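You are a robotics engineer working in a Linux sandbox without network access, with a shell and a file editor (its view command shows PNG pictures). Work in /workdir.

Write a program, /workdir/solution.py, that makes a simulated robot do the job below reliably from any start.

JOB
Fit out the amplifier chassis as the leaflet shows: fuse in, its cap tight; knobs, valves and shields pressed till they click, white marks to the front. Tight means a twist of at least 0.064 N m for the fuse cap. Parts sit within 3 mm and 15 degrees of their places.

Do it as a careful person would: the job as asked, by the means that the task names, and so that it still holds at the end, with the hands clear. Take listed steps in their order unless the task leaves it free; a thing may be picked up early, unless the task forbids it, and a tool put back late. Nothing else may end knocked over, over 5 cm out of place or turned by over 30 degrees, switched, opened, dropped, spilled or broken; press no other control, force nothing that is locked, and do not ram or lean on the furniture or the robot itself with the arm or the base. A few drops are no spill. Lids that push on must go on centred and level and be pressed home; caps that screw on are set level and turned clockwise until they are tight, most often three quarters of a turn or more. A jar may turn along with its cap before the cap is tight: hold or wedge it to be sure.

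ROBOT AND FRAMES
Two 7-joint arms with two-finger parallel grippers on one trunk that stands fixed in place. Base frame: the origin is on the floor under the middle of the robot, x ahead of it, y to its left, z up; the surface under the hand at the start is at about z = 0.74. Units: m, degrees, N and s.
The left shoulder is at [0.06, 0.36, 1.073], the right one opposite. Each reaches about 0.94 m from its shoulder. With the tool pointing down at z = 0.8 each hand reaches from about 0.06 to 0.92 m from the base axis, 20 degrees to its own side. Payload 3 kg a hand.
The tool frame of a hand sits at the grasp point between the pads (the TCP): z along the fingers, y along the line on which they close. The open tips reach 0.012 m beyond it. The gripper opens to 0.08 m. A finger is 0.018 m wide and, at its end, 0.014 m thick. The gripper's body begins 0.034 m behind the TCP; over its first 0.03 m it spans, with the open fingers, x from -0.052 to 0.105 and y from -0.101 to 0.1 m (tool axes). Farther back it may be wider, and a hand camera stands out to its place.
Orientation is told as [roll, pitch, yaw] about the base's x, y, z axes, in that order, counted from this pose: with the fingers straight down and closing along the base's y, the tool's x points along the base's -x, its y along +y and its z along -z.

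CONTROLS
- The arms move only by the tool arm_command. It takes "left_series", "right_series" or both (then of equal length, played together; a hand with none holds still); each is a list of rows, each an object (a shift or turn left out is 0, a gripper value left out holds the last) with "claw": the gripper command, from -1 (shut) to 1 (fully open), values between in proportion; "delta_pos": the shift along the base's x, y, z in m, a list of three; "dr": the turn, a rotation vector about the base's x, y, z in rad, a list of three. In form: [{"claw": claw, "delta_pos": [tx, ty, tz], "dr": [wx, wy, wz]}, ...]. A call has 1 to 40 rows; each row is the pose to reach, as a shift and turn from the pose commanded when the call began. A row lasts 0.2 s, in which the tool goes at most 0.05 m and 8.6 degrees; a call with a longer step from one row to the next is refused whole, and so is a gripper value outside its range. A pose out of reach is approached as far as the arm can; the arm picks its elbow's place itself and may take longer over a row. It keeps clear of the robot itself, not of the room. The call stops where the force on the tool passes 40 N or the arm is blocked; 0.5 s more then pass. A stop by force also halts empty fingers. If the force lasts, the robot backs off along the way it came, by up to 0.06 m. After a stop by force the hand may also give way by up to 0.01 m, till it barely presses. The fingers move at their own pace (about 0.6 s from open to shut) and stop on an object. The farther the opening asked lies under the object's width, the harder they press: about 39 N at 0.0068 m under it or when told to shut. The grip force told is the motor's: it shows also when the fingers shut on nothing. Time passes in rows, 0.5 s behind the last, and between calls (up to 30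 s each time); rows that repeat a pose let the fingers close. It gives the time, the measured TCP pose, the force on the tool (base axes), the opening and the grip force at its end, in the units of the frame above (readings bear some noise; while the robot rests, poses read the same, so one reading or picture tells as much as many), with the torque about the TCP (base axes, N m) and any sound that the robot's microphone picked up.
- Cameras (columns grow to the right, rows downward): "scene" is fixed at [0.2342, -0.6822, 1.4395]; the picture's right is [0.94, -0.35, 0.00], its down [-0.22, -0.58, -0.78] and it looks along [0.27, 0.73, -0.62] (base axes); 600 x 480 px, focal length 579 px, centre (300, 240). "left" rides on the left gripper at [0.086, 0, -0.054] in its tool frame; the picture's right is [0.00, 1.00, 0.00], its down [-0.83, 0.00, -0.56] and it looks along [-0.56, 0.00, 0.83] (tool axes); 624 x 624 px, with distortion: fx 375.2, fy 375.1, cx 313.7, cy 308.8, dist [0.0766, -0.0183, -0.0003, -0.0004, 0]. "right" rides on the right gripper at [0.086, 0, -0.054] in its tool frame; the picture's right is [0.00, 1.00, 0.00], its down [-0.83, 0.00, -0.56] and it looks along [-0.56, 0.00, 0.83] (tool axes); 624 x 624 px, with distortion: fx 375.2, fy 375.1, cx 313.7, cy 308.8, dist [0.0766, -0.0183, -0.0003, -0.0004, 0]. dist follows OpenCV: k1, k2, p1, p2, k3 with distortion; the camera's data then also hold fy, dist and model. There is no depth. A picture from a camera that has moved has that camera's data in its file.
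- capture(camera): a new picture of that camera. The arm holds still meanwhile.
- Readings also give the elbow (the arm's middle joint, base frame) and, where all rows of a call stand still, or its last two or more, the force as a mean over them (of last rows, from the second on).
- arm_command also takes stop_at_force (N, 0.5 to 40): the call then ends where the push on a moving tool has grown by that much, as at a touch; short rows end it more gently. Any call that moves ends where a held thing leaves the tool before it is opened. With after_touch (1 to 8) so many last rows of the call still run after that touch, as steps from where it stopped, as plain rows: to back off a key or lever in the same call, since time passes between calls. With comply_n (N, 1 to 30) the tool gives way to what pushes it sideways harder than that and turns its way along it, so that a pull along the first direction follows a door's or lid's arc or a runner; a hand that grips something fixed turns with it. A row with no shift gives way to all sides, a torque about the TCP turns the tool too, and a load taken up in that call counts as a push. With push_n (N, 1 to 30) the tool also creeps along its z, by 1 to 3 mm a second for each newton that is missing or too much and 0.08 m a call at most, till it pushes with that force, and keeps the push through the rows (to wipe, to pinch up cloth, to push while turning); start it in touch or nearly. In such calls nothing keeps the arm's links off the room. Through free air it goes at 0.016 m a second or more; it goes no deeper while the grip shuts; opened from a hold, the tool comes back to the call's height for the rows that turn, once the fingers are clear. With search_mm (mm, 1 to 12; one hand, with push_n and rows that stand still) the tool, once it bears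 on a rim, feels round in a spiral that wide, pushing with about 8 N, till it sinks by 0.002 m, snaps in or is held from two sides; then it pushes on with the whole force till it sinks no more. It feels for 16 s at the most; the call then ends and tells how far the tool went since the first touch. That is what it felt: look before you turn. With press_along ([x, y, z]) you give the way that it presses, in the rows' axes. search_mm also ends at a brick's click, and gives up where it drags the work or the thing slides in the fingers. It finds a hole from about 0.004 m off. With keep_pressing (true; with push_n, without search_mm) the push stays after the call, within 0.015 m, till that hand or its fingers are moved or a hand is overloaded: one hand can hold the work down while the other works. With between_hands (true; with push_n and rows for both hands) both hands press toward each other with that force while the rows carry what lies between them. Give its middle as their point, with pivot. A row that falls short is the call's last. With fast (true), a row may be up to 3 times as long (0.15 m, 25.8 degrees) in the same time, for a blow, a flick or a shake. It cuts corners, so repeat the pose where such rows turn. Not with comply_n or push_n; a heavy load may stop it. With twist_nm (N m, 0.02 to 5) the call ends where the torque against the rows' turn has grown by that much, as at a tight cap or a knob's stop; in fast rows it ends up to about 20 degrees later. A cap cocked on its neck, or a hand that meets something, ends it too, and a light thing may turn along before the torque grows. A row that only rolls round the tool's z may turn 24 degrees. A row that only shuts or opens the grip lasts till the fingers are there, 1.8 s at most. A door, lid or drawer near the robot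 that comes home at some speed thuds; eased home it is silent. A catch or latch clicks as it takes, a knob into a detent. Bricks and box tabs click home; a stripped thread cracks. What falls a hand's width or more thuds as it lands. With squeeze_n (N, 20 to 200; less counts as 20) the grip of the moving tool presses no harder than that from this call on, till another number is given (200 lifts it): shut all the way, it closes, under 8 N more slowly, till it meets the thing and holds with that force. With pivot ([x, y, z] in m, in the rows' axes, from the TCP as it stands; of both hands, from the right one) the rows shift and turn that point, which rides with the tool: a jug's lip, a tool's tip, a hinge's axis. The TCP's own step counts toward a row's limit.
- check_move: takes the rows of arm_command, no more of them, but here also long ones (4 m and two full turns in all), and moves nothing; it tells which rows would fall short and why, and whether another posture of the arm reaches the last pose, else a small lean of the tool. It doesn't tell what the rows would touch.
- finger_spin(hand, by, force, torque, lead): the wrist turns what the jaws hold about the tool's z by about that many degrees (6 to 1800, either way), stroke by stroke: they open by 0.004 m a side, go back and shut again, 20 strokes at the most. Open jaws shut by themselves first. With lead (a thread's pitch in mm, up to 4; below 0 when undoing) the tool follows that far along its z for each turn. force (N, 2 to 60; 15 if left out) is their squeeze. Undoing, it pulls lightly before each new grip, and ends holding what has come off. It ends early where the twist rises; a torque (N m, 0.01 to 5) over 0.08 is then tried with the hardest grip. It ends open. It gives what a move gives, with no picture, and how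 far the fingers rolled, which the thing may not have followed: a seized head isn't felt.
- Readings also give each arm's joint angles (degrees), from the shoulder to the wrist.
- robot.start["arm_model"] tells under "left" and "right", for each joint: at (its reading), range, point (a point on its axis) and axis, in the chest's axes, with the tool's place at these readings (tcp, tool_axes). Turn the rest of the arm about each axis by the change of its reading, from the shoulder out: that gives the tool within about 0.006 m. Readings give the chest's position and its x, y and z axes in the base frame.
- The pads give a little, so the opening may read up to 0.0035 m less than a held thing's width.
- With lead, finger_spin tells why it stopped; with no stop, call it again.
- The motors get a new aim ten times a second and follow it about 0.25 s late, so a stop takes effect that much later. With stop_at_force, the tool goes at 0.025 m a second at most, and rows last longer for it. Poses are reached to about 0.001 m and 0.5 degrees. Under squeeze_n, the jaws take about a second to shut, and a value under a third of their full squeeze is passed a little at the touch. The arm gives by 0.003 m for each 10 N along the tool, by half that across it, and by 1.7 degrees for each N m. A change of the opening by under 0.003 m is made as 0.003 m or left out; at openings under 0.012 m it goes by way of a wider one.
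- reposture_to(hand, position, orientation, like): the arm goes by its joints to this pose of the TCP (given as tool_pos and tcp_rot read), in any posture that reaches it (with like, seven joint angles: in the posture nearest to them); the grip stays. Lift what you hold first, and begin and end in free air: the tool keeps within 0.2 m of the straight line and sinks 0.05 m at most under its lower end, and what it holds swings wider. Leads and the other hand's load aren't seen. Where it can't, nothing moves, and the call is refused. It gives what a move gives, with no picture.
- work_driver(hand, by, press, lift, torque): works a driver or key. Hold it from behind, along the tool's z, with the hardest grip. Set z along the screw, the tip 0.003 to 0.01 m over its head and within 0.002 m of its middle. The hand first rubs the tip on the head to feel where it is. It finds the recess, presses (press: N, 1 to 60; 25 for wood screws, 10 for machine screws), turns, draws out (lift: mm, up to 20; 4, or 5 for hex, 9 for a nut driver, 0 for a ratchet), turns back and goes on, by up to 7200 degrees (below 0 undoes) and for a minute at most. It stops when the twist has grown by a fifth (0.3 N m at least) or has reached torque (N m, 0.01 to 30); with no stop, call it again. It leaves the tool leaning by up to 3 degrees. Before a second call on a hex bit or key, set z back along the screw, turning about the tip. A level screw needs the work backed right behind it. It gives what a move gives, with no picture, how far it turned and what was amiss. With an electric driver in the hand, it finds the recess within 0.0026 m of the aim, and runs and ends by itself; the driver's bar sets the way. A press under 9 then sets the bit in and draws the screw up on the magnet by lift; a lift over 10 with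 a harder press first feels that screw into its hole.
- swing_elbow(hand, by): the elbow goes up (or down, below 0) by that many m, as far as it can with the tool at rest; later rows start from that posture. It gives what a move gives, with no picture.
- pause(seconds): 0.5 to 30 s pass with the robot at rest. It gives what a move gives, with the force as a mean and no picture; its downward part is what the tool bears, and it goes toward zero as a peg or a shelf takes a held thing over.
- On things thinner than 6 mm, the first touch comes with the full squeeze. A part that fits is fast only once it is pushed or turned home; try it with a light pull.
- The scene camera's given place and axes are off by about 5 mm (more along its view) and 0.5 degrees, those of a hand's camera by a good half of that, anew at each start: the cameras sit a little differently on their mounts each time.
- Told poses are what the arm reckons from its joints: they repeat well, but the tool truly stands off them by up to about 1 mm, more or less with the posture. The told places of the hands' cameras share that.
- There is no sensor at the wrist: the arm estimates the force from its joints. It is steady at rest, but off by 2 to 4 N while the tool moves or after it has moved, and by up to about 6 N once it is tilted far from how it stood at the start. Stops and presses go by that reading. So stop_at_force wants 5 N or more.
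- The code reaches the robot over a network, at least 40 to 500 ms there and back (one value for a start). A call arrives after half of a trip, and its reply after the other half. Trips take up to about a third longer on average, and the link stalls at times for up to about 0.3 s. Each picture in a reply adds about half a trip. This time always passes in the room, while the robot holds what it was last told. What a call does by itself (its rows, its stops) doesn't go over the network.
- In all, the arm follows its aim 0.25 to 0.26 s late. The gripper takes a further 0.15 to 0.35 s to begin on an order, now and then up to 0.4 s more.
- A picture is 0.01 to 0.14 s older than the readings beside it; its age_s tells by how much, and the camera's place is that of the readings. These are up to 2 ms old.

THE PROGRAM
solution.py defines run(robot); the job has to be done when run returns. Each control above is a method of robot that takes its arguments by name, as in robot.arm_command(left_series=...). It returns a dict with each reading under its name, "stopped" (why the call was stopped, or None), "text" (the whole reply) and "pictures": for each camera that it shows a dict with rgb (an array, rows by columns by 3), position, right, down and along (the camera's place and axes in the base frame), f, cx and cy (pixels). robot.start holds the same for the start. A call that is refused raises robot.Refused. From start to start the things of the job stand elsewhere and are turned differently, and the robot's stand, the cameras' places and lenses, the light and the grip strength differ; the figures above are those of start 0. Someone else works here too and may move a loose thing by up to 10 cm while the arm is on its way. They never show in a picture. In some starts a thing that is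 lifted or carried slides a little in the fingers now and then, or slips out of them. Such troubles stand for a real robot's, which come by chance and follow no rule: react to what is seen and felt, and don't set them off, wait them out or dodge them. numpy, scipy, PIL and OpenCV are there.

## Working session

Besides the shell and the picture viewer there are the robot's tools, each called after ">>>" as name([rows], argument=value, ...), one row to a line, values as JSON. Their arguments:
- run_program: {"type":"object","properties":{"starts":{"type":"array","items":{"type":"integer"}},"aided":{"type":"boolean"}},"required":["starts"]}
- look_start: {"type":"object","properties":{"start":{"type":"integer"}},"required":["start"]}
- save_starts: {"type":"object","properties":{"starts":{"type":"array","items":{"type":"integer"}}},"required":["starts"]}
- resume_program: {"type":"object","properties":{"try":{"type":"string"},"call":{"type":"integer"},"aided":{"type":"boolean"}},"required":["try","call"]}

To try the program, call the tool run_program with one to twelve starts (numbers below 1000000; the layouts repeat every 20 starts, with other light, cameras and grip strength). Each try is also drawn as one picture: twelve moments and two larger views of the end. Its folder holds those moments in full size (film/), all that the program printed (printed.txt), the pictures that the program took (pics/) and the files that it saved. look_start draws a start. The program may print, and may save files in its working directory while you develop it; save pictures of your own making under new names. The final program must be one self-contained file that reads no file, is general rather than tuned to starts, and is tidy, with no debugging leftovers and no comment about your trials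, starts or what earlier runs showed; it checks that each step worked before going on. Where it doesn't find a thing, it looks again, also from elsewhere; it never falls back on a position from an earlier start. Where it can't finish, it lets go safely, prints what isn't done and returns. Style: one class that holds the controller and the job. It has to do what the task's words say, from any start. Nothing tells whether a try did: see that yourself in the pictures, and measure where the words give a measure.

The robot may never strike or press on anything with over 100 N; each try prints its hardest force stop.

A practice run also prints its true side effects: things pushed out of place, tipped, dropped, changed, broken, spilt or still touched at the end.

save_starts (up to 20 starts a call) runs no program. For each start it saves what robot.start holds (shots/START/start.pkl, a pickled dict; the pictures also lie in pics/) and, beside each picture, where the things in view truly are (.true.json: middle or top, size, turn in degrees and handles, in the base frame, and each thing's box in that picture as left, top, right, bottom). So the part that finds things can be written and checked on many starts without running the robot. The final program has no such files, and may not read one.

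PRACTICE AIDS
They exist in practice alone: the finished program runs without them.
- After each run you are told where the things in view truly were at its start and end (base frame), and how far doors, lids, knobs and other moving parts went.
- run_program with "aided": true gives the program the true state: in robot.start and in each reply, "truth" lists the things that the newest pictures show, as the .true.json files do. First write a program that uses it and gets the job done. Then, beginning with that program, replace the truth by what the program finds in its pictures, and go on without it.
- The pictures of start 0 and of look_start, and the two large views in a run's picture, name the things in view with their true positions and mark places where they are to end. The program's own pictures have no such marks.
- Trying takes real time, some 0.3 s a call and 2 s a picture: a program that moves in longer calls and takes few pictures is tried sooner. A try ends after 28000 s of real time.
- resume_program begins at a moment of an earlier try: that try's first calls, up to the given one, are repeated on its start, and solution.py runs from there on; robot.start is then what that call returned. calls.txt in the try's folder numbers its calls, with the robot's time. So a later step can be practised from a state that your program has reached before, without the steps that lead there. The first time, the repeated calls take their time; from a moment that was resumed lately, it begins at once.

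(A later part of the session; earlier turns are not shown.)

```bash
cd /workdir; cat dev/see.py
```

```text
from itertools import combinations
from types import SimpleNamespace as Item

import cv2
import numpy as np
from scipy.optimize import least_squares
from scipy.spatial.transform import Rotation

COARSE, FINE = (3, 3, 2, 2, 1.3, 1.3), (2, 1.3, 1.3, 1.3, 0.8, 0.8, 0.8, 0.8)
UP = np.array([0.0, 0.0, 1.0])
TABLE, BOARD, RACK, PLATE = 0.740, 0.749, 0.763, 0.801
MOUNT = np.array([[0, -0.8258, -0.5640, 0.0863], [1, 0, 0, 0], [0, -0.5640, 0.8258, -0.0545], [0, 0, 0, 1]])
SHAFTS = [(-0.055, y) for y in (0.11, 0.055, 0.0, -0.055)]
SMALL_SOCKETS = [(-0.006, y) for y in (0.0, 0.055, 0.11)]
LARGE_SOCKETS = [(0.048, y) for y in (-0.052, 0.058, 0.003)]
HOLDER = (-0.006, -0.075)
TICKS = np.array([(x - gap, y, 0.8017) for row, gap in ((SHAFTS, 0.0165), (SMALL_SOCKETS, 0.0172), (LARGE_SOCKETS, 0.02305)) for x, y in row])


def upright(place, heading=0.0):
    pose = np.eye(4)
    pose[:3, :3], pose[:3, 3] = Rotation.from_euler("z", heading, degrees=True).as_matrix(), place
    return pose


def carry(pose, points):
    return np.asarray(points) @ np.swapaxes(pose[..., :3, :3], -1, -2) + pose[..., None, :3, 3]


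def grid(*spans):
    return np.stack(np.meshgrid(*spans, indexing="ij"), -1)


def lathe(outline, count=16):
    return np.array([(r * np.cos(a), r * np.sin(a), h) for r, h in outline for a in np.arange(count) * 2 * np.pi / count])


def block(*spans):
    return grid(*spans).reshape(-1, 3)


def post(place, radius, top):
    return lathe([(radius, PLATE), (radius, top)]) + (*place, 0)


FITTINGS = ([block((0.02, 0.076), (-0.155, -0.085), (PLATE, 0.863)), block((0.026, 0.072), (0.096, 0.153), (PLATE, 0.851)),
             post(HOLDER, 0.008, 0.821), post((-0.034, -0.128), 0.006, 0.811)] + [post(p, 0.004, 0.817) for p in SHAFTS] + [post(p, 0.0075, 0.804) for p in SHAFTS]
            + [post(p, 0.0125, 0.810) for p in SMALL_SOCKETS] + [post(p, 0.018, 0.814) for p in LARGE_SOCKETS])
LABELS = [block((x - 0.003, x + 0.003), span, [PLATE]) for x, span in ((-0.0665, (-0.152, -0.112)), (-0.055, (-0.097, -0.068)), (-0.055, (-0.042, -0.014)),
                                                                   (-0.055, (0.02, 0.04)), (-0.055, (0.075, 0.095)), (-0.008, (-0.123, -0.088)))]
CASE = block((-0.08, 0.08), (-0.16, 0.16), (BOARD, PLATE))
BENCH = [block((-0.23, 0.5), (-0.8, 0.8), (0.7, TABLE)), block((-0.185, 0.105), (-0.35, 0.35), (TABLE, BOARD)),
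         block((-0.15, 0.04), (-0.246, -0.21), (BOARD, 0.762)), block((-0.15, 0.01), (0.212, 0.238), (BOARD, 0.759)),
         block((-0.14, -0.11), (-0.32, -0.29), (BOARD, 0.765))]
WORKPLACE = ((-0.23, 0.125), (-0.48, 0.48))
RACKS = {"rectifier": ((-0.15, 0.04), (-0.238, -0.218)), "power valve": ((-0.15, 0.04), (-0.238, -0.218)),
         "small valve": ((-0.15, 0.01), (0.215, 0.235)), "fuse": ((-0.135, -0.115), (-0.315, -0.295))}


def shape(outline, skins, rims, marks=(), holes=(), discs=()):
    """Probes on a turned part, from its outline (radius, height in mm; from the foot to the top)."""
    nodes = np.array(outline, float) / 1000
    runs = np.diff(nodes, axis=0)
    sizes = np.linalg.norm(runs, axis=1)
    normals = runs[:, ::-1] * (1, -1) / sizes[:, None]
    radius, length = nodes.max(0)
    step = np.sqrt(radius * length) / 8
    sides, rings, paint, faces = [], [], [], []
    for k, (run, size, normal, skin) in enumerate(zip(runs, sizes, normals, skins.split())):
        n = int(size / step + 1)
        if normal[0] > 0.2:
            sides += [(*(nodes[k] + run * (i + 0.5) / n), *normal, side, size / n) for i in range(n) for side in (-1, 1)]
        if k:
            n = max(int(2 * np.pi * nodes[k, 0] / step), 12)
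            rings += [(*nodes[k], *normals[k - 1], *normal, 2 * np.pi * (i + 0.5) / n, 2 * np.pi * nodes[k, 0] / n, k in rims, k in holes) for i in range(n)]
        n = int(size / step / 2 + 1)
        for r, h in nodes[k] + run * (np.arange(n)[:, None] + 0.5) / n:
            m = max(int(np.pi * r / step), 6)
            faces += [(r, h, *normal, a, 2 * np.pi * r / m * size / n, list(SKINS).index(skin))
                      for a in 2 * np.pi * ((np.arange(m) + 0.5) / m - 0.5) if abs(a) < 1.57 or abs(normal[1]) > 0.1]
    for r, h in np.array(discs, float).reshape(-1, 2) / 1000:
        rings += [(r, h, 1, 0, 1, 0, a, r * 0.3, 1, 0) for a in np.arange(-1.35, 1.4, 0.3)]
    for width, line in marks:
        line, half = np.array(line, float) / 1000, width / 2000
        for k, (a, b) in enumerate(zip(line, line[1:])):
            size = np.linalg.norm(b - a)
            n, (dr, dh) = int(size / step * 1.5 + 1), (b - a) / size
            paint += [(r, side * half, h, side * dr, 0, side * dh, dh, 0, -dr, size / n)
                      for r, h in a + (b - a) * (np.arange(n)[:, None] + 0.5) / n for side in (-1, 1)]
            paint += [(r, 0, h, 0, side, 0, dh, 0, -dr, 2 * half) for (r, h), side, end in ((a, 1, k == 0), (b, -1, k == len(line) - 2)) if end]
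    return dict(radius=radius, length=length, step=step, hull=lathe([(radius, h) for h in np.linspace(0, length, 5)]), marked=bool(marks),
                sides=np.array(sides).T, rings=np.array(rings, float).T, faces=np.array(faces).T, paint=np.array(paint).reshape(-1, 10))


# Ranges of warmth and of lightness, both counted from the board's, and how much a match tells.
SKINS = {"black": (-0.7, -0.15, -9, 0.2, 1), "red": (0.42, 9, -9, 9, 1), "white": (-0.7, -0.17, 0, 9, 1), "steel": (-0.7, -0.15, -0.6, 9, 1),
         "chrome": (-0.75, -0.15, -9, 9, 1), "glass": (-0.8, -0.08, -9, 9, 0.7), "hole": (-9, 9, -9, -0.7, 1)}
KNOB = dict(outline=[(0, 0), (10.8, 0), (10.8, 13.5), (9.1, 17), (0, 17)], rims=(1, 2, 3),
            marks=[(2.25, [(9.9, 17.3), (0.15, 17.3)]), (2.35, [(11, 0.35), (11, 14.3)])])
KINDS = {
    "black knob": Item(**shape(skins="black black black black", **KNOB)),
    "red knob": Item(**shape(skins="red red red red", **KNOB)),
    "fuse": Item(**shape([(0, 0), (2.8, 0), (2.8, 5.8), (2.8, 26), (2.8, 31.8), (0, 31.8)], "steel steel glass steel steel", (1, 2, 3, 4))),
    "fuse cap": Item(**shape([(0, 0.3), (7, 0.3), (10.5, 0.3), (10.5, 21.5), (9.8, 23.6), (0, 23.6)], "hole white white white white", (1, 2, 3, 4), holes=(1,))),
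    "small valve": Item(**shape([(0, 8.5), (10.25, 8.5), (10.25, 41.4), (10.25, 48), (9.1, 51.5), (5.75, 53.5), (0, 53.5)], "glass glass chrome chrome chrome chrome", (1,),
                                [(2.4, [(10.6, 10.25), (10.6, 47.3), (8.8, 52), (2.85, 54.7)])], discs=[(8.75, 15.65), (8.75, 41.4)])),
    "shield": Item(**shape([(0, 0), (12.6, 0), (13.45, 0), (13.45, 58), (12, 61), (5.9, 61), (0, 61)], "hole steel glass steel steel hole", (1, 2, 4, 5), holes=(1, 5))),
    "rectifier": Item(**shape([(0, 10.3), (15.3, 10.3), (15.5, 33), (13.3, 34.5), (13.3, 73.7), (10.95, 80), (5.85, 82.4), (0, 83)], "red red red glass chrome chrome chrome", (1, 2),
                              [(2.4, [(13.4, 36.65), (13.4, 74.7), (11.4, 80.5), (3.9, 83.45)]), (3.4, [(16.1, 11.5), (16.1, 29.2)])], discs=[(11.55, 42.1), (11.55, 69.45)])),
    "power valve": Item(**shape([(0, 10), (15.3, 10), (15.5, 32.75), (14.9, 34.25), (14.9, 89.35), (12.4, 95.35), (7.2, 98.3), (0, 99)], "black black black glass chrome chrome chrome", (1, 2),
                                [(2.4, [(15.1, 34.85), (15.1, 88.9), (12.7, 95.5), (4.1, 99.3)]), (3.4, [(16.1, 10.65), (16.1, 26.25)])], discs=[(12, 43.2), (12, 81.25)])),
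}


# How each part is handled: the grip's height above its foot and the opening read there, the foot's height in a rack,
# on meeting its seat, when it is let go and at home, and its places in the leaflet's order.
for name, grip, width, racked, rim, release, home, places in (
        ("black knob", 0.017, 0.0211, None, 0.815, 0.805, 0.804, SHAFTS[:3]),
        ("red knob", 0.017, 0.0211, None, 0.815, 0.805, 0.804, SHAFTS[3:]),
        ("fuse", 0.031, 0.005, 0.749, 0.821, 0.805, 0.801, [HOLDER]),
        ("fuse cap", 0.021, 0.020, None, 0.821, 0.816, 0.813, [HOLDER]),
        ("small valve", 0.045, 0.0201, 0.752, 0.810, 0.804, 0.803, SMALL_SOCKETS),
        ("shield", 0.054, 0.0286, None, 0.810, 0.802, 0.801, SMALL_SOCKETS),
        ("rectifier", 0.071, 0.0258, 0.7505, 0.814, 0.804, 0.803, LARGE_SOCKETS[:1]),
        ("power valve", 0.087, 0.0289, 0.7505, 0.814, 0.804, 0.803, LARGE_SOCKETS[1:])):
    vars(KINDS[name]).update(grip=grip, width=width, racked=racked, rim=rim, release=release, home=home, places=places)


def make_view(picture, opening):
    left, _, right = np.linalg.svd(np.array([picture["right"], picture["down"], picture["along"]], float).T)
    told = upright(picture["position"])
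    told[:3, :3] = left @ right
    view = Item(rgb=picture["rgb"].astype(np.float32), told=told, pose=told, tool=told @ np.linalg.inv(MOUNT), blurred={},
                focal=np.array([picture["f"], picture.get("fy", picture["f"])]), centre=np.array([picture["cx"], picture["cy"]]),
                dist=np.array(picture.get("dist", np.zeros(5)), float), opening=opening)
    return mounted(view, np.zeros(6))


def mounted(view, lens):
    shift = upright(lens[:3])
    shift[:3, :3] = Rotation.from_rotvec(lens[3:]).as_matrix()
    view.pose = view.told @ shift
    view.eye = view.pose[:3, 3]
    return view


def project(view, points):
    local = (points - view.eye) @ view.pose[:3, :3]
    depth = np.maximum(local[..., 2], 1e-3)
    x, y = local[..., 0] / depth, local[..., 1] / depth
    r2 = np.minimum(x * x + y * y, 2.0)
    k1, k2, p1, p2, k3 = view.dist
    gain = 1 + r2 * (k1 + r2 * (k2 + r2 * k3)) + 2 * (p1 * y + p2 * x)
    return np.stack([x * gain + p2 * r2, y * gain + p1 * r2], -1) * view.focal + view.centre


def sample(image, pixels):
    count = pixels.size // 2
    rows = np.zeros((count // 256 + 1, 256, 2), np.float32)
    rows.reshape(-1, 2)[:count] = pixels.reshape(-1, 2)
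    return cv2.remap(image, rows, None, cv2.INTER_LINEAR).reshape(-1, *image.shape[2:])[:count].reshape(pixels.shape[:-1] + image.shape[2:])


def uncovered(view, solids, margin=7):
    mask = np.ones(view.rgb.shape[:2], np.float32)
    for solid in solids:
        if ((solid - view.eye) @ view.pose[:3, 2]).min() > 0.01:
            cv2.fillConvexPoly(mask, cv2.convexHull(project(view, solid).round().astype(np.int32)), 0)
    return cv2.GaussianBlur(cv2.erode(mask, np.ones((margin, margin)), borderValue=0), (0, 0), 1)


def mask_fingers(view):
    pad = block((-0.009, 0.009), (0, 0.0145), (-0.005, 0.012))
    link = np.array([(x, y, z) for x in (-0.0105, 0.0105) for y, z in ((0.007, 0), (0.0145, 0), (0.016, -0.022), (0.027, -0.018), (0.016, -0.045), (0.027, -0.045))])
    view.free = uncovered(view, [carry(view.tool, (piece + (0, view.opening / 2, 0)) * (1, side, 1)) for side in (-1, 1) for piece in (pad, link)], 7 if view.opening > 0.01 else 1)
    view.free[-30:] = 0


def classify(view, frame):
    """Tells for each pixel how well it fits each skin; the board and the chassis give the white balance."""
    red, green, blue = cv2.split(np.log(cv2.GaussianBlur(view.rgb, (0, 0), 1.2) + 8))
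    red = np.where(red > np.log(252), np.maximum(red, 1.6 * green - 0.6 * blue), red)
    tint = cv2.merge([1.5 * red - green - 0.5 * blue, 0.53 * red - green + 0.47 * blue, green])
    spots = block(np.arange(-0.18, 0.1, 0.005), np.arange(-0.345, 0.345, 0.005), [BOARD])
    plate = (np.abs(spots[:, :2]) < (0.08, 0.16)).all(1)
    spots[plate, 2] = PLATE
    pixels = project(view, carry(frame, spots))
    found = sample(tint, pixels) - np.outer(plate, (-0.97, -0.19, 0.09))
    usable = (sample(view.free, pixels) > 0.9) & (np.abs(found[:, 0] - 0.54) < 0.2)
    warmth, purple, light = cv2.split(tint - np.float32(np.median(found[usable], 0) if usable.sum() > 30 else (0.54, 0, 4.5)))
    view.skins = [weight * np.clip(np.min([(warmth - a) / 0.06, (b - warmth) / 0.06, (light - c) / 0.25, (d - light) / 0.25, (purple + 0.06) / 0.03], 0), -1, 1)
                  for a, b, c, d, weight in SKINS.values()]


def facing(poses, eye):
    local = np.einsum("ki,kij->kj", eye - poses[:, :3, 3], poses[:, :3, :3])
    return local, np.hypot(local[:, :1], local[:, 1:2]) + 1e-9, np.arctan2(local[:, 1:2], local[:, :1])


def visible(view, points, pixels):
    return sample(view.free, pixels) * (points[..., 2] > level(view.ground, points) - 0.005)


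def face_evidence(view, kind, poses):
    """How well the part's faces fit the picture's colours at each pose: marks from -1 to 1 and their weights."""
    local, away, bearing = facing(poses, view.eye)
    r, h, nr, nh, angle, area, skin = kind.faces
    seen = np.maximum(nr * (away * np.cos(angle) - r) + nh * (local[:, 2:] - h), 0) / np.hypot(away, local[:, 2:] - h)
    c, s = np.cos(bearing + angle), np.sin(bearing + angle)
    points = carry(poses, np.stack([r * c, r * s, h + 0 * c], -1))
    pixels = project(view, points)
    skyward = np.maximum(nr * (c * poses[:, 2, :1] + s * poses[:, 2, 1:2]) + nh * poses[:, 2, 2:3], 0)
    marks = np.zeros_like(seen)
    for k in np.unique(skin):
        marks[:, skin == k] = sample(view.skins[int(k)], pixels[:, skin == k])
    return marks, area * seen * (0.3 + 0.7 * skyward) / 0.002 * visible(view, points, pixels)


def edge_probes(kind, poses, eye, paint):
    """Points, tangents, lengths and expected contrast of the part's outline, rims and white mark, as seen from the eye."""
    local, away, bearing = facing(poses, eye)
    r, h, nr, nh, side, size = kind.sides
    cosine = (r * nr + (h - local[:, 2:]) * nh) / (away * nr)
    angle = bearing + side * np.arccos(np.clip(cosine, -1, 1))
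    c, s = np.cos(angle), np.sin(angle)
    groups = [(np.stack([r * c, r * s, h + 0 * c], -1), np.stack([-nh * c, -nh * s, nr + 0 * c], -1), size * (np.abs(cosine) < 1), 0 * c)]
    r, h, nr, nh, mr, mh, angle, size, rim, hole = kind.rings
    below, above = [n * (away * np.cos(angle) - r) + m * (local[:, 2:] - h) > 0 for n, m in ((nr, nh), (mr, mh))]
    c, s = np.cos(bearing + angle), np.sin(bearing + angle)
    groups.append((np.stack([r * c, r * s, h + 0 * c], -1), np.stack([-s, c, 0 * c], -1), size * np.where(rim > 0, below | above, below != above), 0 * c - hole * np.sign(nh)))
    if paint and kind.marked:
        sight = local[:, None] - kind.paint[:, :3]
        seen = np.clip(2.5 * (sight * kind.paint[:, 6:9]).sum(-1) / np.linalg.norm(sight, axis=-1) - 0.3, 0, 1)
        groups.append((kind.paint[:, :3] + 0 * sight, kind.paint[:, 3:6] + 0 * sight, 2 * kind.paint[:, 9] * seen, 1 + 0 * seen))
    points, tangents, lengths, signs = (np.concatenate(group, 1) for group in zip(*groups))
    return carry(poses, points), tangents @ poses[:, :3, :3].transpose(0, 2, 1), lengths, signs


def edge_evidence(view, kind, poses, blur, paint=True):
    """How much contrast the picture has across the part's edges at each pose: marks from -0.9 to 2 and their weights."""
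    points, tangents, lengths, signs = edge_probes(kind, poses, view.eye, paint)
    pixels = project(view, points)
    run = project(view, points + tangents * 0.001) - pixels
    scale = np.linalg.norm(run, axis=-1) + 1e-9
    across = run[..., ::-1] * (1, -1) * (1.2 * blur / scale[..., None])
    if blur not in view.blurred:
        view.blurred[blur] = cv2.GaussianBlur(view.rgb, (0, 0), blur)
    step = sample(view.blurred[blur], pixels + across) - sample(view.blurred[blur], pixels - across)
    contrast = np.where(signs != 0, np.maximum(signs * step[..., 1:].mean(-1), 0), np.sqrt((step * step).mean(-1)))
    shortening = scale * ((points - view.eye) @ view.pose[:3, 2]) / view.focal[0] / 0.001
    return np.log1p(np.minimum(contrast, 60) / 3) - 0.9, lengths * np.clip(shortening, 0, 1) * visible(view, points, pixels)


def agreement(views, kind, poses, blur, paint=True, faces=True):
    """The evidence for each pose in mm of edge, and how much of the part was there to be seen."""
    total, seen = np.zeros(len(poses)), np.zeros(len(poses))
    for view in views:
        shown = (np.abs(project(view, middle(kind, poses)) - view.centre) < 380).all(1)
        if shown.any():
            for marks, weights in [edge_evidence(view, kind, poses[shown], blur, paint)] + [face_evidence(view, kind, poses[shown]) for _ in range(faces)]:
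                total[shown] += 1000 * (marks * weights).sum(1)
                seen[shown] += 1000 * weights.sum(1)
    return total, seen


def quality(views, kind, poses, blur=1.3, **terms):
    total, seen = agreement(views, kind, poses, blur, **terms)
    return total / (seen + 10)


def climb(score, spread, blurs, count=60):
    """Maximises score(offsets, blur) by resampling round the best trials, on ever sharper pictures."""
    random = np.random.default_rng(0)
    best, root = np.zeros(len(spread)), np.diag(spread)
    for blur in blurs:
        noise = random.standard_normal((count // 2, len(best))) @ root
        trials = best + np.vstack([noise, -noise])
        steps = trials[np.argsort(-score(trials, blur))[:count // 6]] - best
        root = np.linalg.cholesky(0.7 * steps.T @ steps / len(steps) + 0.3 * root.T @ root).T
        best = best + steps.mean(0)
    return best


def nudged(pose, offsets, pivot, axes=np.eye(3)):
    """The pose shifted along (mm) and leaned about (degrees) the given axes, then spun about its own; pivot is a height on the part."""
    offsets = np.atleast_2d(offsets)
    poses = np.tile(pose, (len(offsets), 1, 1))
    lean, spin = Rotation.from_rotvec(offsets[:, 3:6] @ axes.T, degrees=True), Rotation.from_rotvec(offsets[:, 6:] * UP, degrees=True)
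    poses[:, :3, :3] = lean.as_matrix() @ pose[:3, :3] @ spin.as_matrix()
    poses[:, :3, 3] += offsets[:, :3] @ axes.T / 1000 + pivot * (pose[:3, 2] - poses[:, :3, 2])
    return poses


def refine(views, kind, pose, spread, blurs, pivot=None, axes=np.eye(3), stiffness=1.0, **terms):
    pivot = kind.length / 2 if pivot is None else pivot
    spread = np.array(spread, float) + 1e-3

    def score(offsets, blur):
        return agreement(views, kind, nudged(pose, offsets, pivot, axes), blur, **terms)[0] - stiffness * ((offsets / spread) ** 2).sum(1)

    return nudged(pose, climb(score, spread, blurs), pivot, axes)[0]


def find_mark(views, kind, pose, stiffness=0.0):
    spins = np.arange(-180, 180, 3)
    poses = nudged(pose, np.outer(spins, np.eye(7)[6]), 0)
    return poses[(agreement(views, kind, poses, 1.3, faces=False)[0] - stiffness * np.abs(spins)).argmax()]


def wrap(angle):
    return (angle + 180) % 360 - 180


def relief(solids, margin=0.0):
    """A map of the solids' tops, one cell a millimetre, with the solids grown by the margin."""
    tops = np.zeros((1300, 1800), np.float32)
    for solid in sorted(solids, key=lambda solid: solid[:, 2].max()):
        corners = cv2.convexHull(((solid[:, 1::-1] + (0.9, 0)) * 1000).round().astype(np.int32))
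        top = float(solid[:, 2].max() + (margin if np.ptp(solid[:, 0]) < 0.12 else min(margin, 0.002)))
        cv2.fillConvexPoly(tops, corners, top)
        cv2.polylines(tops, [corners], True, top, max(int(2000 * margin), 1))
    return tops


def level(tops, points):
    cells = np.clip(((points[..., :2] + (0, 0.9)) * 1000).round().astype(int), 0, np.array(tops.shape) - 1)
    return tops[cells[..., 0], cells[..., 1]]


def attitude(pose):
    return "standing" if pose[2, 2] > 0.7 else "inverted" if pose[2, 2] < -0.7 else "lying"


def lying(heading):
    pose = upright(np.zeros(3), heading)
    return pose[:, [2, 1, 0, 3]] * (-1, 1, 1, 1)


def guesses(views, kind, ground, spots, attitudes):
    """For each attitude, the poses in which the part could rest at these spots and which the pictures' colours support."""
    likeness = [np.max([view.skins[int(k)] for k in np.unique(kind.faces[6])], 0) * view.free for view in views]

    def votes(points):
        return sum(sample(image, project(view, points)) for view, image in zip(views, likeness))

    spots = np.c_[spots, level(ground, spots)]
    spots = spots[(spots[:, 2] > 0) & (spots[:, 2] < PLATE + 0.025)]
    for way in attitudes:
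        if way == "lying":
            stations = np.linspace(0.1, 0.9, 7)[:, None] * kind.length * UP
            middles = spots[np.maximum(votes(spots + kind.radius * UP), votes(spots + (kind.radius + 0.01) * UP)) > 0.2]
            poses = np.array([lying(heading) for heading in range(0, 360, 15)])[None].repeat(len(middles), 0)
            poses[..., :3, 3] = middles[:, None] - poses[..., :3, 2] * kind.length / 2
            poses = poses.reshape(-1, 4, 4)
            poses[:, 2, 3] = np.quantile(level(ground, carry(poses, stations)), 0.8, axis=1) + kind.radius
            poses = poses[poses[:, 2, 3] < PLATE + 0.04]
            yield poses[np.argsort(-votes(carry(poses, stations)).sum(1))[:1200]]
        else:
            feet = spots.copy()
            if kind.racked and way == "standing":
                feet[np.abs(spots[:, 2] - RACK) < 0.006, 2] = kind.racked
            feet = feet[votes(feet + 0.95 * kind.length * UP) > 0.5]
            poses = np.tile(np.diag([1.0, 1, 1, 1] if way == "standing" else [1.0, -1, -1, 1]), (len(feet), 1, 1))
            poses[:, :3, 3] = feet + (way == "inverted") * kind.length * UP
            yield poses


def middle(kind, pose):
    return pose[..., :3, 3] + pose[..., :3, 2] * kind.length / 2


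def proposals(views, name, ground, frame, anywhere, count):
    """The best fitting poses of this kind of part: where and how such parts are laid out, or anywhere on the bench and any way up."""
    kind = KINDS[name]
    spans = WORKPLACE if anywhere else RACKS.get(name, WORKPLACE)
    spots = carry(frame, block(*[np.arange(a, b, max(0.3 * kind.radius, 0.0015)) for a, b in spans], [0]))[:, :2]
    spots = spots if anywhere else spots[level(ground, spots) < PLATE - 0.01]
    attitudes = ("standing", "lying", "inverted")[:(2 if name == "fuse" else 3) if anywhere else 1 if kind.marked or kind.racked else 2]
    for poses in filter(len, guesses(views, kind, ground, spots, attitudes)):
        scores = np.concatenate([agreement(views, kind, poses[k:k + 200], 2, paint=False)[0] for k in range(0, len(poses), 200)])
        for _ in range(count):
            best = poses[scores.argmax()]
            if scores.max() <= 0:
                break
            scores[np.linalg.norm(middle(kind, poses) - middle(kind, best), axis=1) < max(2 * kind.radius, 0.01)] = 0
            spread = (2, 2, 2, 6, 6, 6, 0) if attitude(best) == "lying" else (1.5, 1.5, 0, 0, 0, 0, 0)
            yield Item(name=name, kind=kind, pose=refine(views, kind, best, spread, (2, 2, 2, 1.3, 1.3, 1.3), paint=False, stiffness=3))


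def masked(views, solids):
    return [Item(**{**vars(view), "free": view.free * uncovered(view, solids)}) for view in views]


def solid(part):
    return carry(part.pose, part.kind.hull)


def detect(views, names, ground, frame, anywhere):
    """Picks parts of these names one by one, each time the one that best explains what is left in the pictures."""
    names, found = list(names), []
    pool = [part for name in dict.fromkeys(names) for part in proposals(views, name, ground, frame, anywhere, names.count(name) + 2)]
    while True:
        for part in pool:
            part.score, part.seen = np.ravel(agreement(views, part.kind, part.pose[None], 1.3, paint=False))
        pool = [part for part in pool if part.name in names and part.score > 0.3 * part.seen + 30]
        if not pool:
            return found + (detect(views, names, ground, frame, anywhere) if found and names else [])
        pool.sort(key=lambda part: part.score ** 2 / part.seen)
        found.append(pool.pop())
        names.remove(found[-1].name)
        views = masked(views, [solid(found[-1])])


def observe(views, part, spread):
    """Fits a resting part to the pictures, which end is which and white mark included, and tells how well it fits."""
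    kind, way = part.kind, attitude(part.pose)
    freedom = np.array((1, 1, 0.3, 2, 2, 2, 0) if way == "lying" else (1, 1, 0, 0, 0, 0, 0))
    poses = [part.pose]
    if part.name != "fuse" and not (kind.marked and way == "standing"):
        poses.append(part.pose @ upright(kind.length * UP) * (1, -1, -1, 1))
    poses = np.array([refine(views, kind, pose, spread * freedom, COARSE, paint=False) for pose in poses])
    pose = poses[(quality(views, kind, poses, paint=False) - 0.05 * np.arange(len(poses))).argmax()]
    if kind.marked:
        pose = find_mark(views, kind, pose)
    part.pose = refine(views, kind, pose, 0.8 * freedom + 3 * np.eye(7)[6], FINE, faces=False)
    return quality(views, kind, part.pose[None])[0]


def jaw_axes(view):
    across = view.tool[:3, 1]
    return np.c_[np.cross(across, UP), across, UP]


def track_held(view, kind, pose):
    """Where the part sits in the fingers now: it may have slid down, tipped and spun between the pads."""
    axes, pivot = jaw_axes(view), (view.tool[:3, 3] - pose[:3, 3]) @ pose[:3, 2]
    outline = dict(paint=False, faces=False)
    trials = np.zeros((3 * 15 * 11, 7))
    trials[:, [0, 2, 4]] = block((-2, 0, 2), np.linspace(0, min(1000 * (pivot - kind.length) - 10, -5), 15), np.linspace(-25, 25, 11))
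    poses = nudged(pose, trials, pivot, axes)
    slid = poses[(quality([view], kind, poses, 2, **outline) - np.abs(trials) @ (0.03, 0, 0, 0, 0.004, 0, 0)).argmax()]
    options = np.array([refine([view], kind, option, spread, FINE, pivot, axes, **outline)
                        for option, spread in ((pose, (0.4, 0.3, 0, 0, 0, 0, 0)), (pose, (0.4, 0.3, 0.8, 0, 1.5, 0, 0)), (slid, (0.6, 0.3, 1.2, 0, 2, 0, 0)))])
    pose = options[(quality([view], kind, options, **outline) - (0, 0.1, 0.12)).argmax()]
    if kind.marked:
        pose = refine([view], kind, find_mark([view], kind, pose, 0.5), 3 * np.eye(7)[6], FINE[3:], faces=False)
    return pose


def find_chassis(views):
    """The chassis' frame to about a centimetre, from the pattern of its teal top, and the score of that match."""
    xs, ys = np.arange(0.15, 1.05, 0.002), np.arange(-0.6, 0.6, 0.002)
    teal, count = 0, 0
    for view in views:
        red, green, blue = cv2.split(np.log(cv2.GaussianBlur(view.rgb, (0, 0), 1) + 10))
        pixels = project(view, grid(xs, ys, [PLATE])[:, :, 0])
        teal = teal + sample(np.clip(4 * (green + blue) - 8 * red - 0.8, -1, 1), pixels)
        count = count + sample(np.ones_like(red), pixels)
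    matches = []
    for turn in range(-30, 31, 3):
        spots = grid(*[np.arange(-100, 101) * 0.002] * 2) @ upright(UP, turn)[:2, :2]
        holes = level(FITTING_TOPS, spots + (0.5, 0)) > 0
        top = (np.abs(spots) < (0.078, 0.155)).all(-1) & ~holes
        match = cv2.filter2D(teal / np.maximum(count, 1), -1, np.float32(top / top.sum() - holes / holes.sum()), borderType=cv2.BORDER_CONSTANT)
        i, j = np.unravel_index(match.argmax(), match.shape)
        matches.append((match[i, j], xs[i], ys[j], turn))
    score, x, y, turn = max(matches)
    return upright((x, y, 0), turn), score


def find_ticks(view, frame, reach):
    """The white ticks in front of the shafts and sockets: rows of place on the chassis and pixel."""
    step, found = 0.00025, []
    template = cv2.GaussianBlur(np.pad(np.ones((25, 11), np.float32), ((6, 6), (9, 9))), (0, 0), 1.6)
    n = int(reach / step)
    for tick in TICKS:
        pixels = project(view, carry(frame, tick + step * grid(np.arange(-18 - n, 19 + n), np.arange(-14 - n, 15 + n), [0])[:, :, 0]))
        match = cv2.matchTemplate(sample(view.rgb, pixels)[..., 0].copy(), template, cv2.TM_CCOEFF_NORMED)
        i, j = np.unravel_index(match.argmax(), match.shape)
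        if match[i, j] > 0.85 and 0 < i < 2 * n and 0 < j < 2 * n and sample(view.free, pixels[i + 18, j + 14]) > 0.9:
            peak = [k - n + (a - c) / (a + c - 2 * b) / 2 for k, (a, b, c) in ((i, match[i - 1:i + 2, j]), (j, match[i, j - 1:j + 2]))]
            found.append((*tick, *project(view, carry(frame, [tick + step * np.r_[peak, 0]]))[0]))
    return np.array(found).reshape(-1, 5)


def calibrate(views, frame, lens, trust, reach):
    """Fits the chassis' frame, and the camera's seat on its mount as far as it isn't trusted yet, to the ticks; tells how many agree."""
    def unpack(x):
        return frame @ upright((*x[:2] / 1000, 0), x[2]), lens + (1 - trust) * x[3:] / 1000

    def errors(x):
        moved, seat = unpack(x)
        misfits = [project(mounted(view, seat), carry(moved, ticks[:, :3])) - ticks[:, 3:] for view, ticks in zip(views, seen)]
        return np.r_[2 * np.concatenate(misfits).ravel(), x / (10, 10, 0.5 if trust else 10, 4, 4, 4, 8, 8, 8)]

    x = np.zeros(9)
    for span in (reach, 0.002):
        seen = [find_ticks(mounted(view, unpack(x)[1]), unpack(x)[0], span) for view in views]
        x = least_squares(errors, x, loss="soft_l1").x
    return *unpack(x), int((np.abs(errors(x)[:-9]).reshape(-1, 2).max(1) < 4).sum())


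FITTING_TOPS = relief([fitting + (0.5, 0, 0) for fitting in FITTINGS + [post(SHAFTS[3], 0.013, PLATE)]])
```

```bash
cd /workdir; sed -n 1,330p dev/act.py
```

```text
SHOULDERS = {"left": np.array([0.06, 0.36, 1.073]), "right": np.array([0.06, -0.36, 1.073])}
PARKED = {"left": np.array([0.40, 0.50, 1.10, 0, 0, 0]), "right": np.array([0.40, -0.50, 1.10, 0, 0, 0])}
LEAFLET = [block((0.15 + 0.025 * k, 0.45), (-0.45, 0.45), (TABLE, 0.80 + 0.055 * k)) for k in range(5)]
RISE = np.array([0, 0, 1.0, 0, 0, 0])
YAWS = np.arange(-260, 261, 10.0)
TIP_GAP = 0.0028


def shell(*spans, step=0.007):
    points = block(*[np.linspace(a, b, int((b - a) / step) + 2) for a, b in spans])
    return points[((points == points.min(0)) | (points == points.max(0))).any(1) & (points[:, 2] > points[:, 2].min())]


BODY = np.vstack([shell((-0.02, 0.02), (-0.102, 0.102), (-0.075, -0.034)), shell((-0.052, -0.02), (-0.03, 0.03), (-0.082, -0.045)),
                  shell((0.078, 0.111), (-0.016, 0.016), (-0.083, -0.049)), shell((0.02, 0.08), (-0.008, 0.008), (-0.1, -0.07)),
                  lathe([(0.046, z) for z in (-0.107, -0.15, -0.2, -0.25)], 24)])
FINGER = shell((-0.01, 0.01), (0, 0.014), (-0.034, 0.012), step=0.005)
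FINGER[:, 1] *= np.interp(FINGER[:, 2], (-0.022, 0.012), (1.86, 1))


def fingers(opening):
    finger = FINGER + (0, opening / 2, 0)
    return np.vstack([finger, finger * (1, -1, 1)])


def matrix(poses):
    """The tool's frames at poses given as position, roll, pitch and yaw."""
    poses = np.asarray(poses, float)
    frames = np.tile(np.eye(4), (*poses.shape[:-1], 1, 1))
    frames[..., :3, :3] = Rotation.from_euler("xyz", poses[..., 3:], degrees=True).as_matrix() * (-1, 1, -1)
    frames[..., :3, 3] = poses[..., :3]
    return frames


def heading(direction):
    return np.degrees(np.arctan2(direction[..., 1], direction[..., 0]))


def strain(hand, poses):
    """How awkward each pose is for the arm; infinite beyond its reach."""
    along = matrix(poses)[..., :3, 2]
    arm = poses[..., :3] - 0.207 * along - SHOULDERS[hand]
    span = np.hypot((arm * along).sum(-1), np.linalg.norm(np.cross(arm, along), axis=-1) - 0.088)
    twist = np.abs((heading(arm) - poses[..., 5]) * (1 if hand == "right" else -1) + 45)
    cost = 20 * np.maximum(span - 0.62, 0) + np.maximum(twist - 130, 0) / 30 + np.abs(poses[..., 5]) / 180
    return np.where((span < 0.712) & (twist < 160), cost, np.inf)


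def clearance(poses, points, tops):
    """How far the lowest of these points of the hand stays above the map at each pose."""
    points = carry(matrix(poses), points)
    return (points[..., 2] - level(tops, points)).min(-1)


def hardship(hand, poses, opening, maps):
    """The strain and pitch of each pose, plus a cost for coming near the obstacles in the maps (of growing margin)."""
    cost = strain(hand, poses) + np.abs(poses[:, 4]) / 25 + (poses[:, 4] / 30) ** 2
    possible = np.isfinite(cost)
    if possible.any():
        points = carry(matrix(poses[possible]), np.vstack([BODY, fingers(opening)]))
        for tops, penalty in zip(maps, (np.inf, 1.5, 1)):
            cost[possible] += np.where((points[..., 2] < level(tops, points)).any(1), penalty, 0)
    return cost


def gripped(tool, pose):
    """The part's pose in the tool's frame, centred between the pads as they force it to be."""
    grip = np.linalg.inv(tool) @ pose
    along = grip[:3, 2] * (1, 0, 1) / np.linalg.norm(grip[[0, 2], 2])
    across = np.cross(along, grip[:3, 0])
    across /= np.linalg.norm(across)
    grip[:3] = np.c_[np.cross(across, along), across, along, grip[:3, 3] * (1, 0, 1)]
    return grip


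def lean(grip):
    """The tool's pitch at which the part stands upright."""
    return np.degrees(np.arctan2(grip[0, 2], -grip[2, 2]))


def placing(grip, foot, pitch, yaws):
    """The tool's poses that put the held part's foot there."""
    poses = np.array([(0, 0, 0, 0, pitch, yaw) for yaw in yaws], float)
    poses[:, :3] = foot - (matrix(poses) @ grip)[:, :3, 3]
    return poses


def mark_yaw(grip, front):
    """The tool's yaw at which the upright part's white mark points along front."""
    return wrap(heading(front) - heading((matrix((0, 0, 0, 0, lean(grip), 0)) @ grip)[:3, 0]))


class Fitter:
    """Fits out the amplifier chassis with two arms, guided by the hands' cameras."""

    def __init__(self, robot):
        self.robot, self.state = robot, robot.start
        self.aim = {hand: np.r_[self.state[hand + "_tool_pos"], self.state[hand + "_tcp_rot"]] for hand in SHOULDERS}
        self.opening = dict.fromkeys(SHOULDERS, 0.08)
        self.lens = {hand: np.zeros(6) for hand in SHOULDERS}
        self.grips_seen = dict.fromkeys(SHOULDERS, 0)
        self.offset = np.zeros(6)  # from the tool's reading to its place as the last picture has it
        self.bench = self.chassis = None
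        self.loose, self.fitted, self.mirages, self.barred = [], [], [], []
        self.held = self.grip = None
        self.clicked = False

    # What stands where

    def fixed(self):
        return [carry(self.bench, piece) for piece in BENCH] + [carry(self.chassis, piece) for piece in [CASE] + FITTINGS]

    def others(self, part):
        return [other for other in self.loose + self.fitted if other is not part and other is not self.held]

    def obstacles(self, part=None):
        return self.fixed() + [carry(self.bench, piece) for piece in LEAFLET] + [solid(other) for other in self.others(part)]

    def maps(self, part=None):
        return [relief(self.obstacles(part), margin) for margin in (0.002, 0.005, 0.009)]

    def forget(self, part):
        self.loose = [other for other in self.loose if other is not part]

    def seat(self, place, height):
        return carry(self.chassis, [(*place, height)])[0]

    def front(self):
        return -self.chassis[:3, 0]

    # Moving

    def measured(self, hand):
        pose = np.r_[self.state[hand + "_tool_pos"], self.state[hand + "_tcp_rot"]]
        pose[5] = self.aim[hand][5] + wrap(pose[5] - self.aim[hand][5])
        return pose

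    def width(self, hand):
        return self.state[hand + "_gripper_width"]

    def holding(self, hand):
        return self.width(hand) > self.held.kind.width / 2

    def path(self, start, goals, step, turn=8.0):
        poses = []
        for goal in goals:
            count = int(max(np.linalg.norm(goal[:3] - start[:3]) / step, np.linalg.norm(goal[3:] - start[3:]) / turn)) + 1
            poses += list(np.linspace(start, goal, count + 1)[1:])
            start = goal
        return poses

    def rows(self, hand, poses):
        turns = Rotation.from_matrix(matrix(poses)[:, :3, :3] @ matrix(self.aim[hand])[:3, :3].T).as_rotvec()
        return [{"delta_pos": (pose[:3] - self.aim[hand][:3]).tolist(), "dr": turn.tolist()} for pose, turn in zip(poses, turns)]

    def send(self, hand, poses, opening=None, **options):
        """Plays the poses as one call, and tells whether the hand got to the last."""
        rows = self.rows(hand, poses)
        if opening is not None:
            self.opening[hand] = min(opening, 0.08)
            rows = [dict(row, claw=self.opening[hand] / 0.04 - 1) for row in rows]
        self.state = self.robot.arm_command(**{hand + "_series": rows}, **options)
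        self.clicked |= "snap" in self.state["text"]
        self.aim[hand] = poses[-1].copy()
        error = self.measured(hand) - poses[-1]
        arrived = not self.state["stopped"] and np.linalg.norm(error[:3]) < 0.003 and np.abs(error[3:]).max() < 2
        if not arrived or "push_n" in options:
            self.aim[hand] += error
        return arrived

    def move(self, hand, *goals, step=0.045, **options):
        poses = self.path(self.aim[hand], goals, step)
        return all(self.send(hand, poses[k:k + 40], **options) for k in range(0, len(poses), 40))

    def hold(self, hand, rows=1, **options):
        return self.send(hand, [self.aim[hand]] * rows, **options)

    def rise(self, hand, by=0.04):
        goal = self.measured(hand) + by * RISE
        return any(self.move(hand, goal, step=0.02) for _ in range(2))

    def route(self, hand, start, goal):
        """Up, across above everything in the way, and down."""
        points = np.vstack([BODY, fingers(self.opening[hand]), fingers(0.08)] + ([carry(self.grip, self.held.kind.hull)] if self.held else []))
        flat = np.array([start] + self.path(start, [goal], 0.012, 4)) * (1 - RISE)
        height = 0.003 - clearance(flat, points, np.maximum(relief(self.obstacles(), 0.012), PLATE + 0.024)).min()
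        return [flat[0] + max(height, start[2]) * RISE, flat[-1] + max(height, goal[2]) * RISE, goal]

    def park(self, hand):
        if np.linalg.norm((self.aim[hand] - PARKED[hand])[:3]) > 0.03:
            self.move(hand, *self.route(hand, self.aim[hand], PARKED[hand]))

    def make_room(self, hand):
        self.park("left" if hand == "right" else "right")

    def travel(self, hand, goal, opening=None):
        self.make_room(hand)
        up, across, down = self.route(hand, self.aim[hand], goal)
        if opening is None:
            return self.move(hand, up, across, down)
        return (up[2] - self.aim[hand][2] < 0.002 or self.move(hand, up)) and self.move(hand, across, down, opening=opening)

    def reachable(self, hand, goals):
        self.make_room(hand)
        poses = self.path(self.aim[hand], goals, 0.3, 60)
        return "every row is in reach" in self.robot.check_move(**{hand + "_series": self.rows(hand, poses)})["text"]

    # Looking

    def picture(self, hand, subject=None):
        """A new picture, with the fingers blanked out, and also the parts in front of the subject under the hand."""
        view = make_view(self.robot.capture(camera=hand)["pictures"][hand], self.width(hand))
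        mask_fingers(mounted(view, self.lens[hand]))
        self.offset = np.r_[view.tool[:3, 3] - self.measured(hand)[:3], 0, 0, 0]
        view.ground = relief(self.fixed())
        classify(view, self.chassis)
        if subject:
            near = np.linalg.norm((view.tool[:3, 3] - view.eye)[:2]) - 0.015
            view.free *= uncovered(view, [solid(part) for part in self.others(subject) if np.linalg.norm((part.pose[:3, 3] - view.eye)[:2]) < near], 3)
        return view

    def look(self, hand, eye, pitch, yaw=0):
        """A picture from this place, or from as near it as the arm gets."""
        pose = np.array([0, 0, 0, 0, pitch, yaw], float)
        pose[:3] = eye - (matrix(pose) @ MOUNT)[:3, 3]
        for _ in range(40):
            if np.isinf(strain(hand, pose)):
                inward = (SHOULDERS[hand] - pose[:3])[:2]
                pose[:2] += 0.005 * inward / np.linalg.norm(inward)
        self.travel(hand, pose, opening=None if self.held else 0.08)
        return self.picture(hand)

    def survey(self, hand, x=-0.16, ys=(0.33, 0.18, 0.03), pitch=15):
        side = 1 if hand == "left" else -1
        return [self.look(hand, carry(self.bench, [(x, side * y, 1.05)])[0], pitch, heading(self.bench[:3, 0])) for y in ys]

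    def locate(self, hand, view, frame=None, reach=0.005):
        """Brings the chassis' frame in line with the ticks in this picture, and tells whether it shows any."""
        frame, _, ticks = calibrate([view], self.chassis if frame is None else frame, self.lens[hand], 1, reach)
        if ticks >= 2:
            for part in self.fitted:
                part.pose = frame @ np.linalg.inv(self.chassis) @ part.pose
            self.chassis = frame
        return ticks >= 2

    def relocate(self, hand):
        """Finds the chassis anew from above."""
        view = self.look(hand, self.seat((-0.16, 0), 1.08), 5)
        return self.locate(hand, view, find_chassis([view])[0], 0.012)

    def get_bearings(self):
        """Finds the chassis, calibrates both hands' cameras on it and lists the parts."""
        views = [make_view(self.state["pictures"][hand], 0.08) for hand in SHOULDERS]
        self.chassis, score = find_chassis(views)
        for hand, shoulder in SHOULDERS.items():
            self.bench = self.chassis
            if score < 0.6:
                views.append(self.look(hand, (0.38, shoulder[1] / 2, 1.22), 5))
                self.chassis, score = find_chassis(views)
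        views = []
        for hand in SHOULDERS:
            mine = self.calibrate_camera(hand)
            if not mine:
                return False
            views += mine
        for view in views:
            view.ground = relief(self.fixed())
            classify(view, self.chassis)
        self.take_stock(views)
        return True

    def calibrate_camera(self, hand):
        """Fits the camera's seat on its mount to pictures of the chassis from several sides, and returns these."""
        side = 1 if hand == "left" else -1
        for attempt in range(3):
            self.bench = self.chassis
            views = self.survey(hand, x=-0.16 - 0.04 * attempt)
            frame, score = find_chassis(views)
            if score > 0.6:
                self.chassis = self.bench = frame
            for yaw in (-80 * side, 30 * side):
                views.append(self.look(hand, self.seat((-0.03, 0.02 + 0.02 * side), 0.98) - 0.1 * upright(UP, yaw)[:3, 0], -5, yaw))
            frame, lens, ticks = calibrate(views, self.chassis, self.lens[hand], 0, 0.012)
            if ticks >= 15:
                self.chassis, self.bench, self.lens[hand] = frame, frame, lens
                return [mounted(view, lens) for view in views]
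        return []

    def take_stock(self, views):
        """Checks the loose parts against the pictures, and looks in them for those that are missing."""
        self.loose = [part for part in self.loose if observe(views, part, 2) > 0.3]
        mirages = [a for a, b in combinations(self.mirages, 2) if np.linalg.norm(middle(a.kind, a.pose) - middle(b.kind, b.pose)) < 0.015]
        for anywhere in (False, True):
            known = self.loose + self.fitted
            missing = [name for name, kind in KINDS.items() for _ in kind.places[sum(part.name == name for part in known):]]
            covered = [carry(self.chassis, piece) for piece in FITTINGS + LABELS] + [solid(part) for part in known + mirages]
            found = detect(masked(views, covered), missing, views[0].ground, self.bench, anywhere) if missing else []
            for part in found:
                observe(views, part, 1)
            self.loose += found

    def search(self, name):
        """The next loose part of this kind; looks for it again, also from elsewhere, if there is none."""
        for stands in ([], [{}], [dict(x=-0.26, ys=(0.36, 0.12), pitch=20), dict(x=0.0, ys=(0.36, 0.12), pitch=25)]):
            if stands:
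                self.take_stock([view for hand in SHOULDERS for stand in stands for view in self.survey(hand, **stand)])
            parts = [part for part in self.loose if part.name == name]
            if parts:
                return max(parts, key=lambda part: (part.pose[2, 3] > PLATE - 0.005, attitude(part.pose) == "standing", -part.pose[0, 3]))
        return None

    # Planning

    def grasps(self, part, pitches, ground):
        """The tool's poses that straddle the part near its upper end, raised as far as the fingertips need."""
        kind, way = part.kind, attitude(part.pose)
        point = carry(part.pose, [(kind.length - kind.grip if way == "inverted" else kind.grip) * UP])[0]
        yaws = heading(part.pose[:3, 2]) + np.arange(-360, 361, 180) if way == "lying" else YAWS
        poses = np.array([(*point, 0, pitch, yaw) for pitch in pitches for yaw in yaws])
        poses[:, 2] += np.clip(TIP_GAP - clearance(poses, fingers(kind.width), ground), 0, 0.015 if way == "lying" else 0.007)
        return poses

    def puts(self, kind, grip, foot, pitch, yaws, ground):
        """The tool's poses that put the held part down there, raised as far as the fingertips need."""
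        poses = placing(grip, foot, pitch, yaws)
        poses[:, 2] += np.clip(TIP_GAP - clearance(poses, fingers(kind.width), ground), 0, 0.008)
        return poses
```

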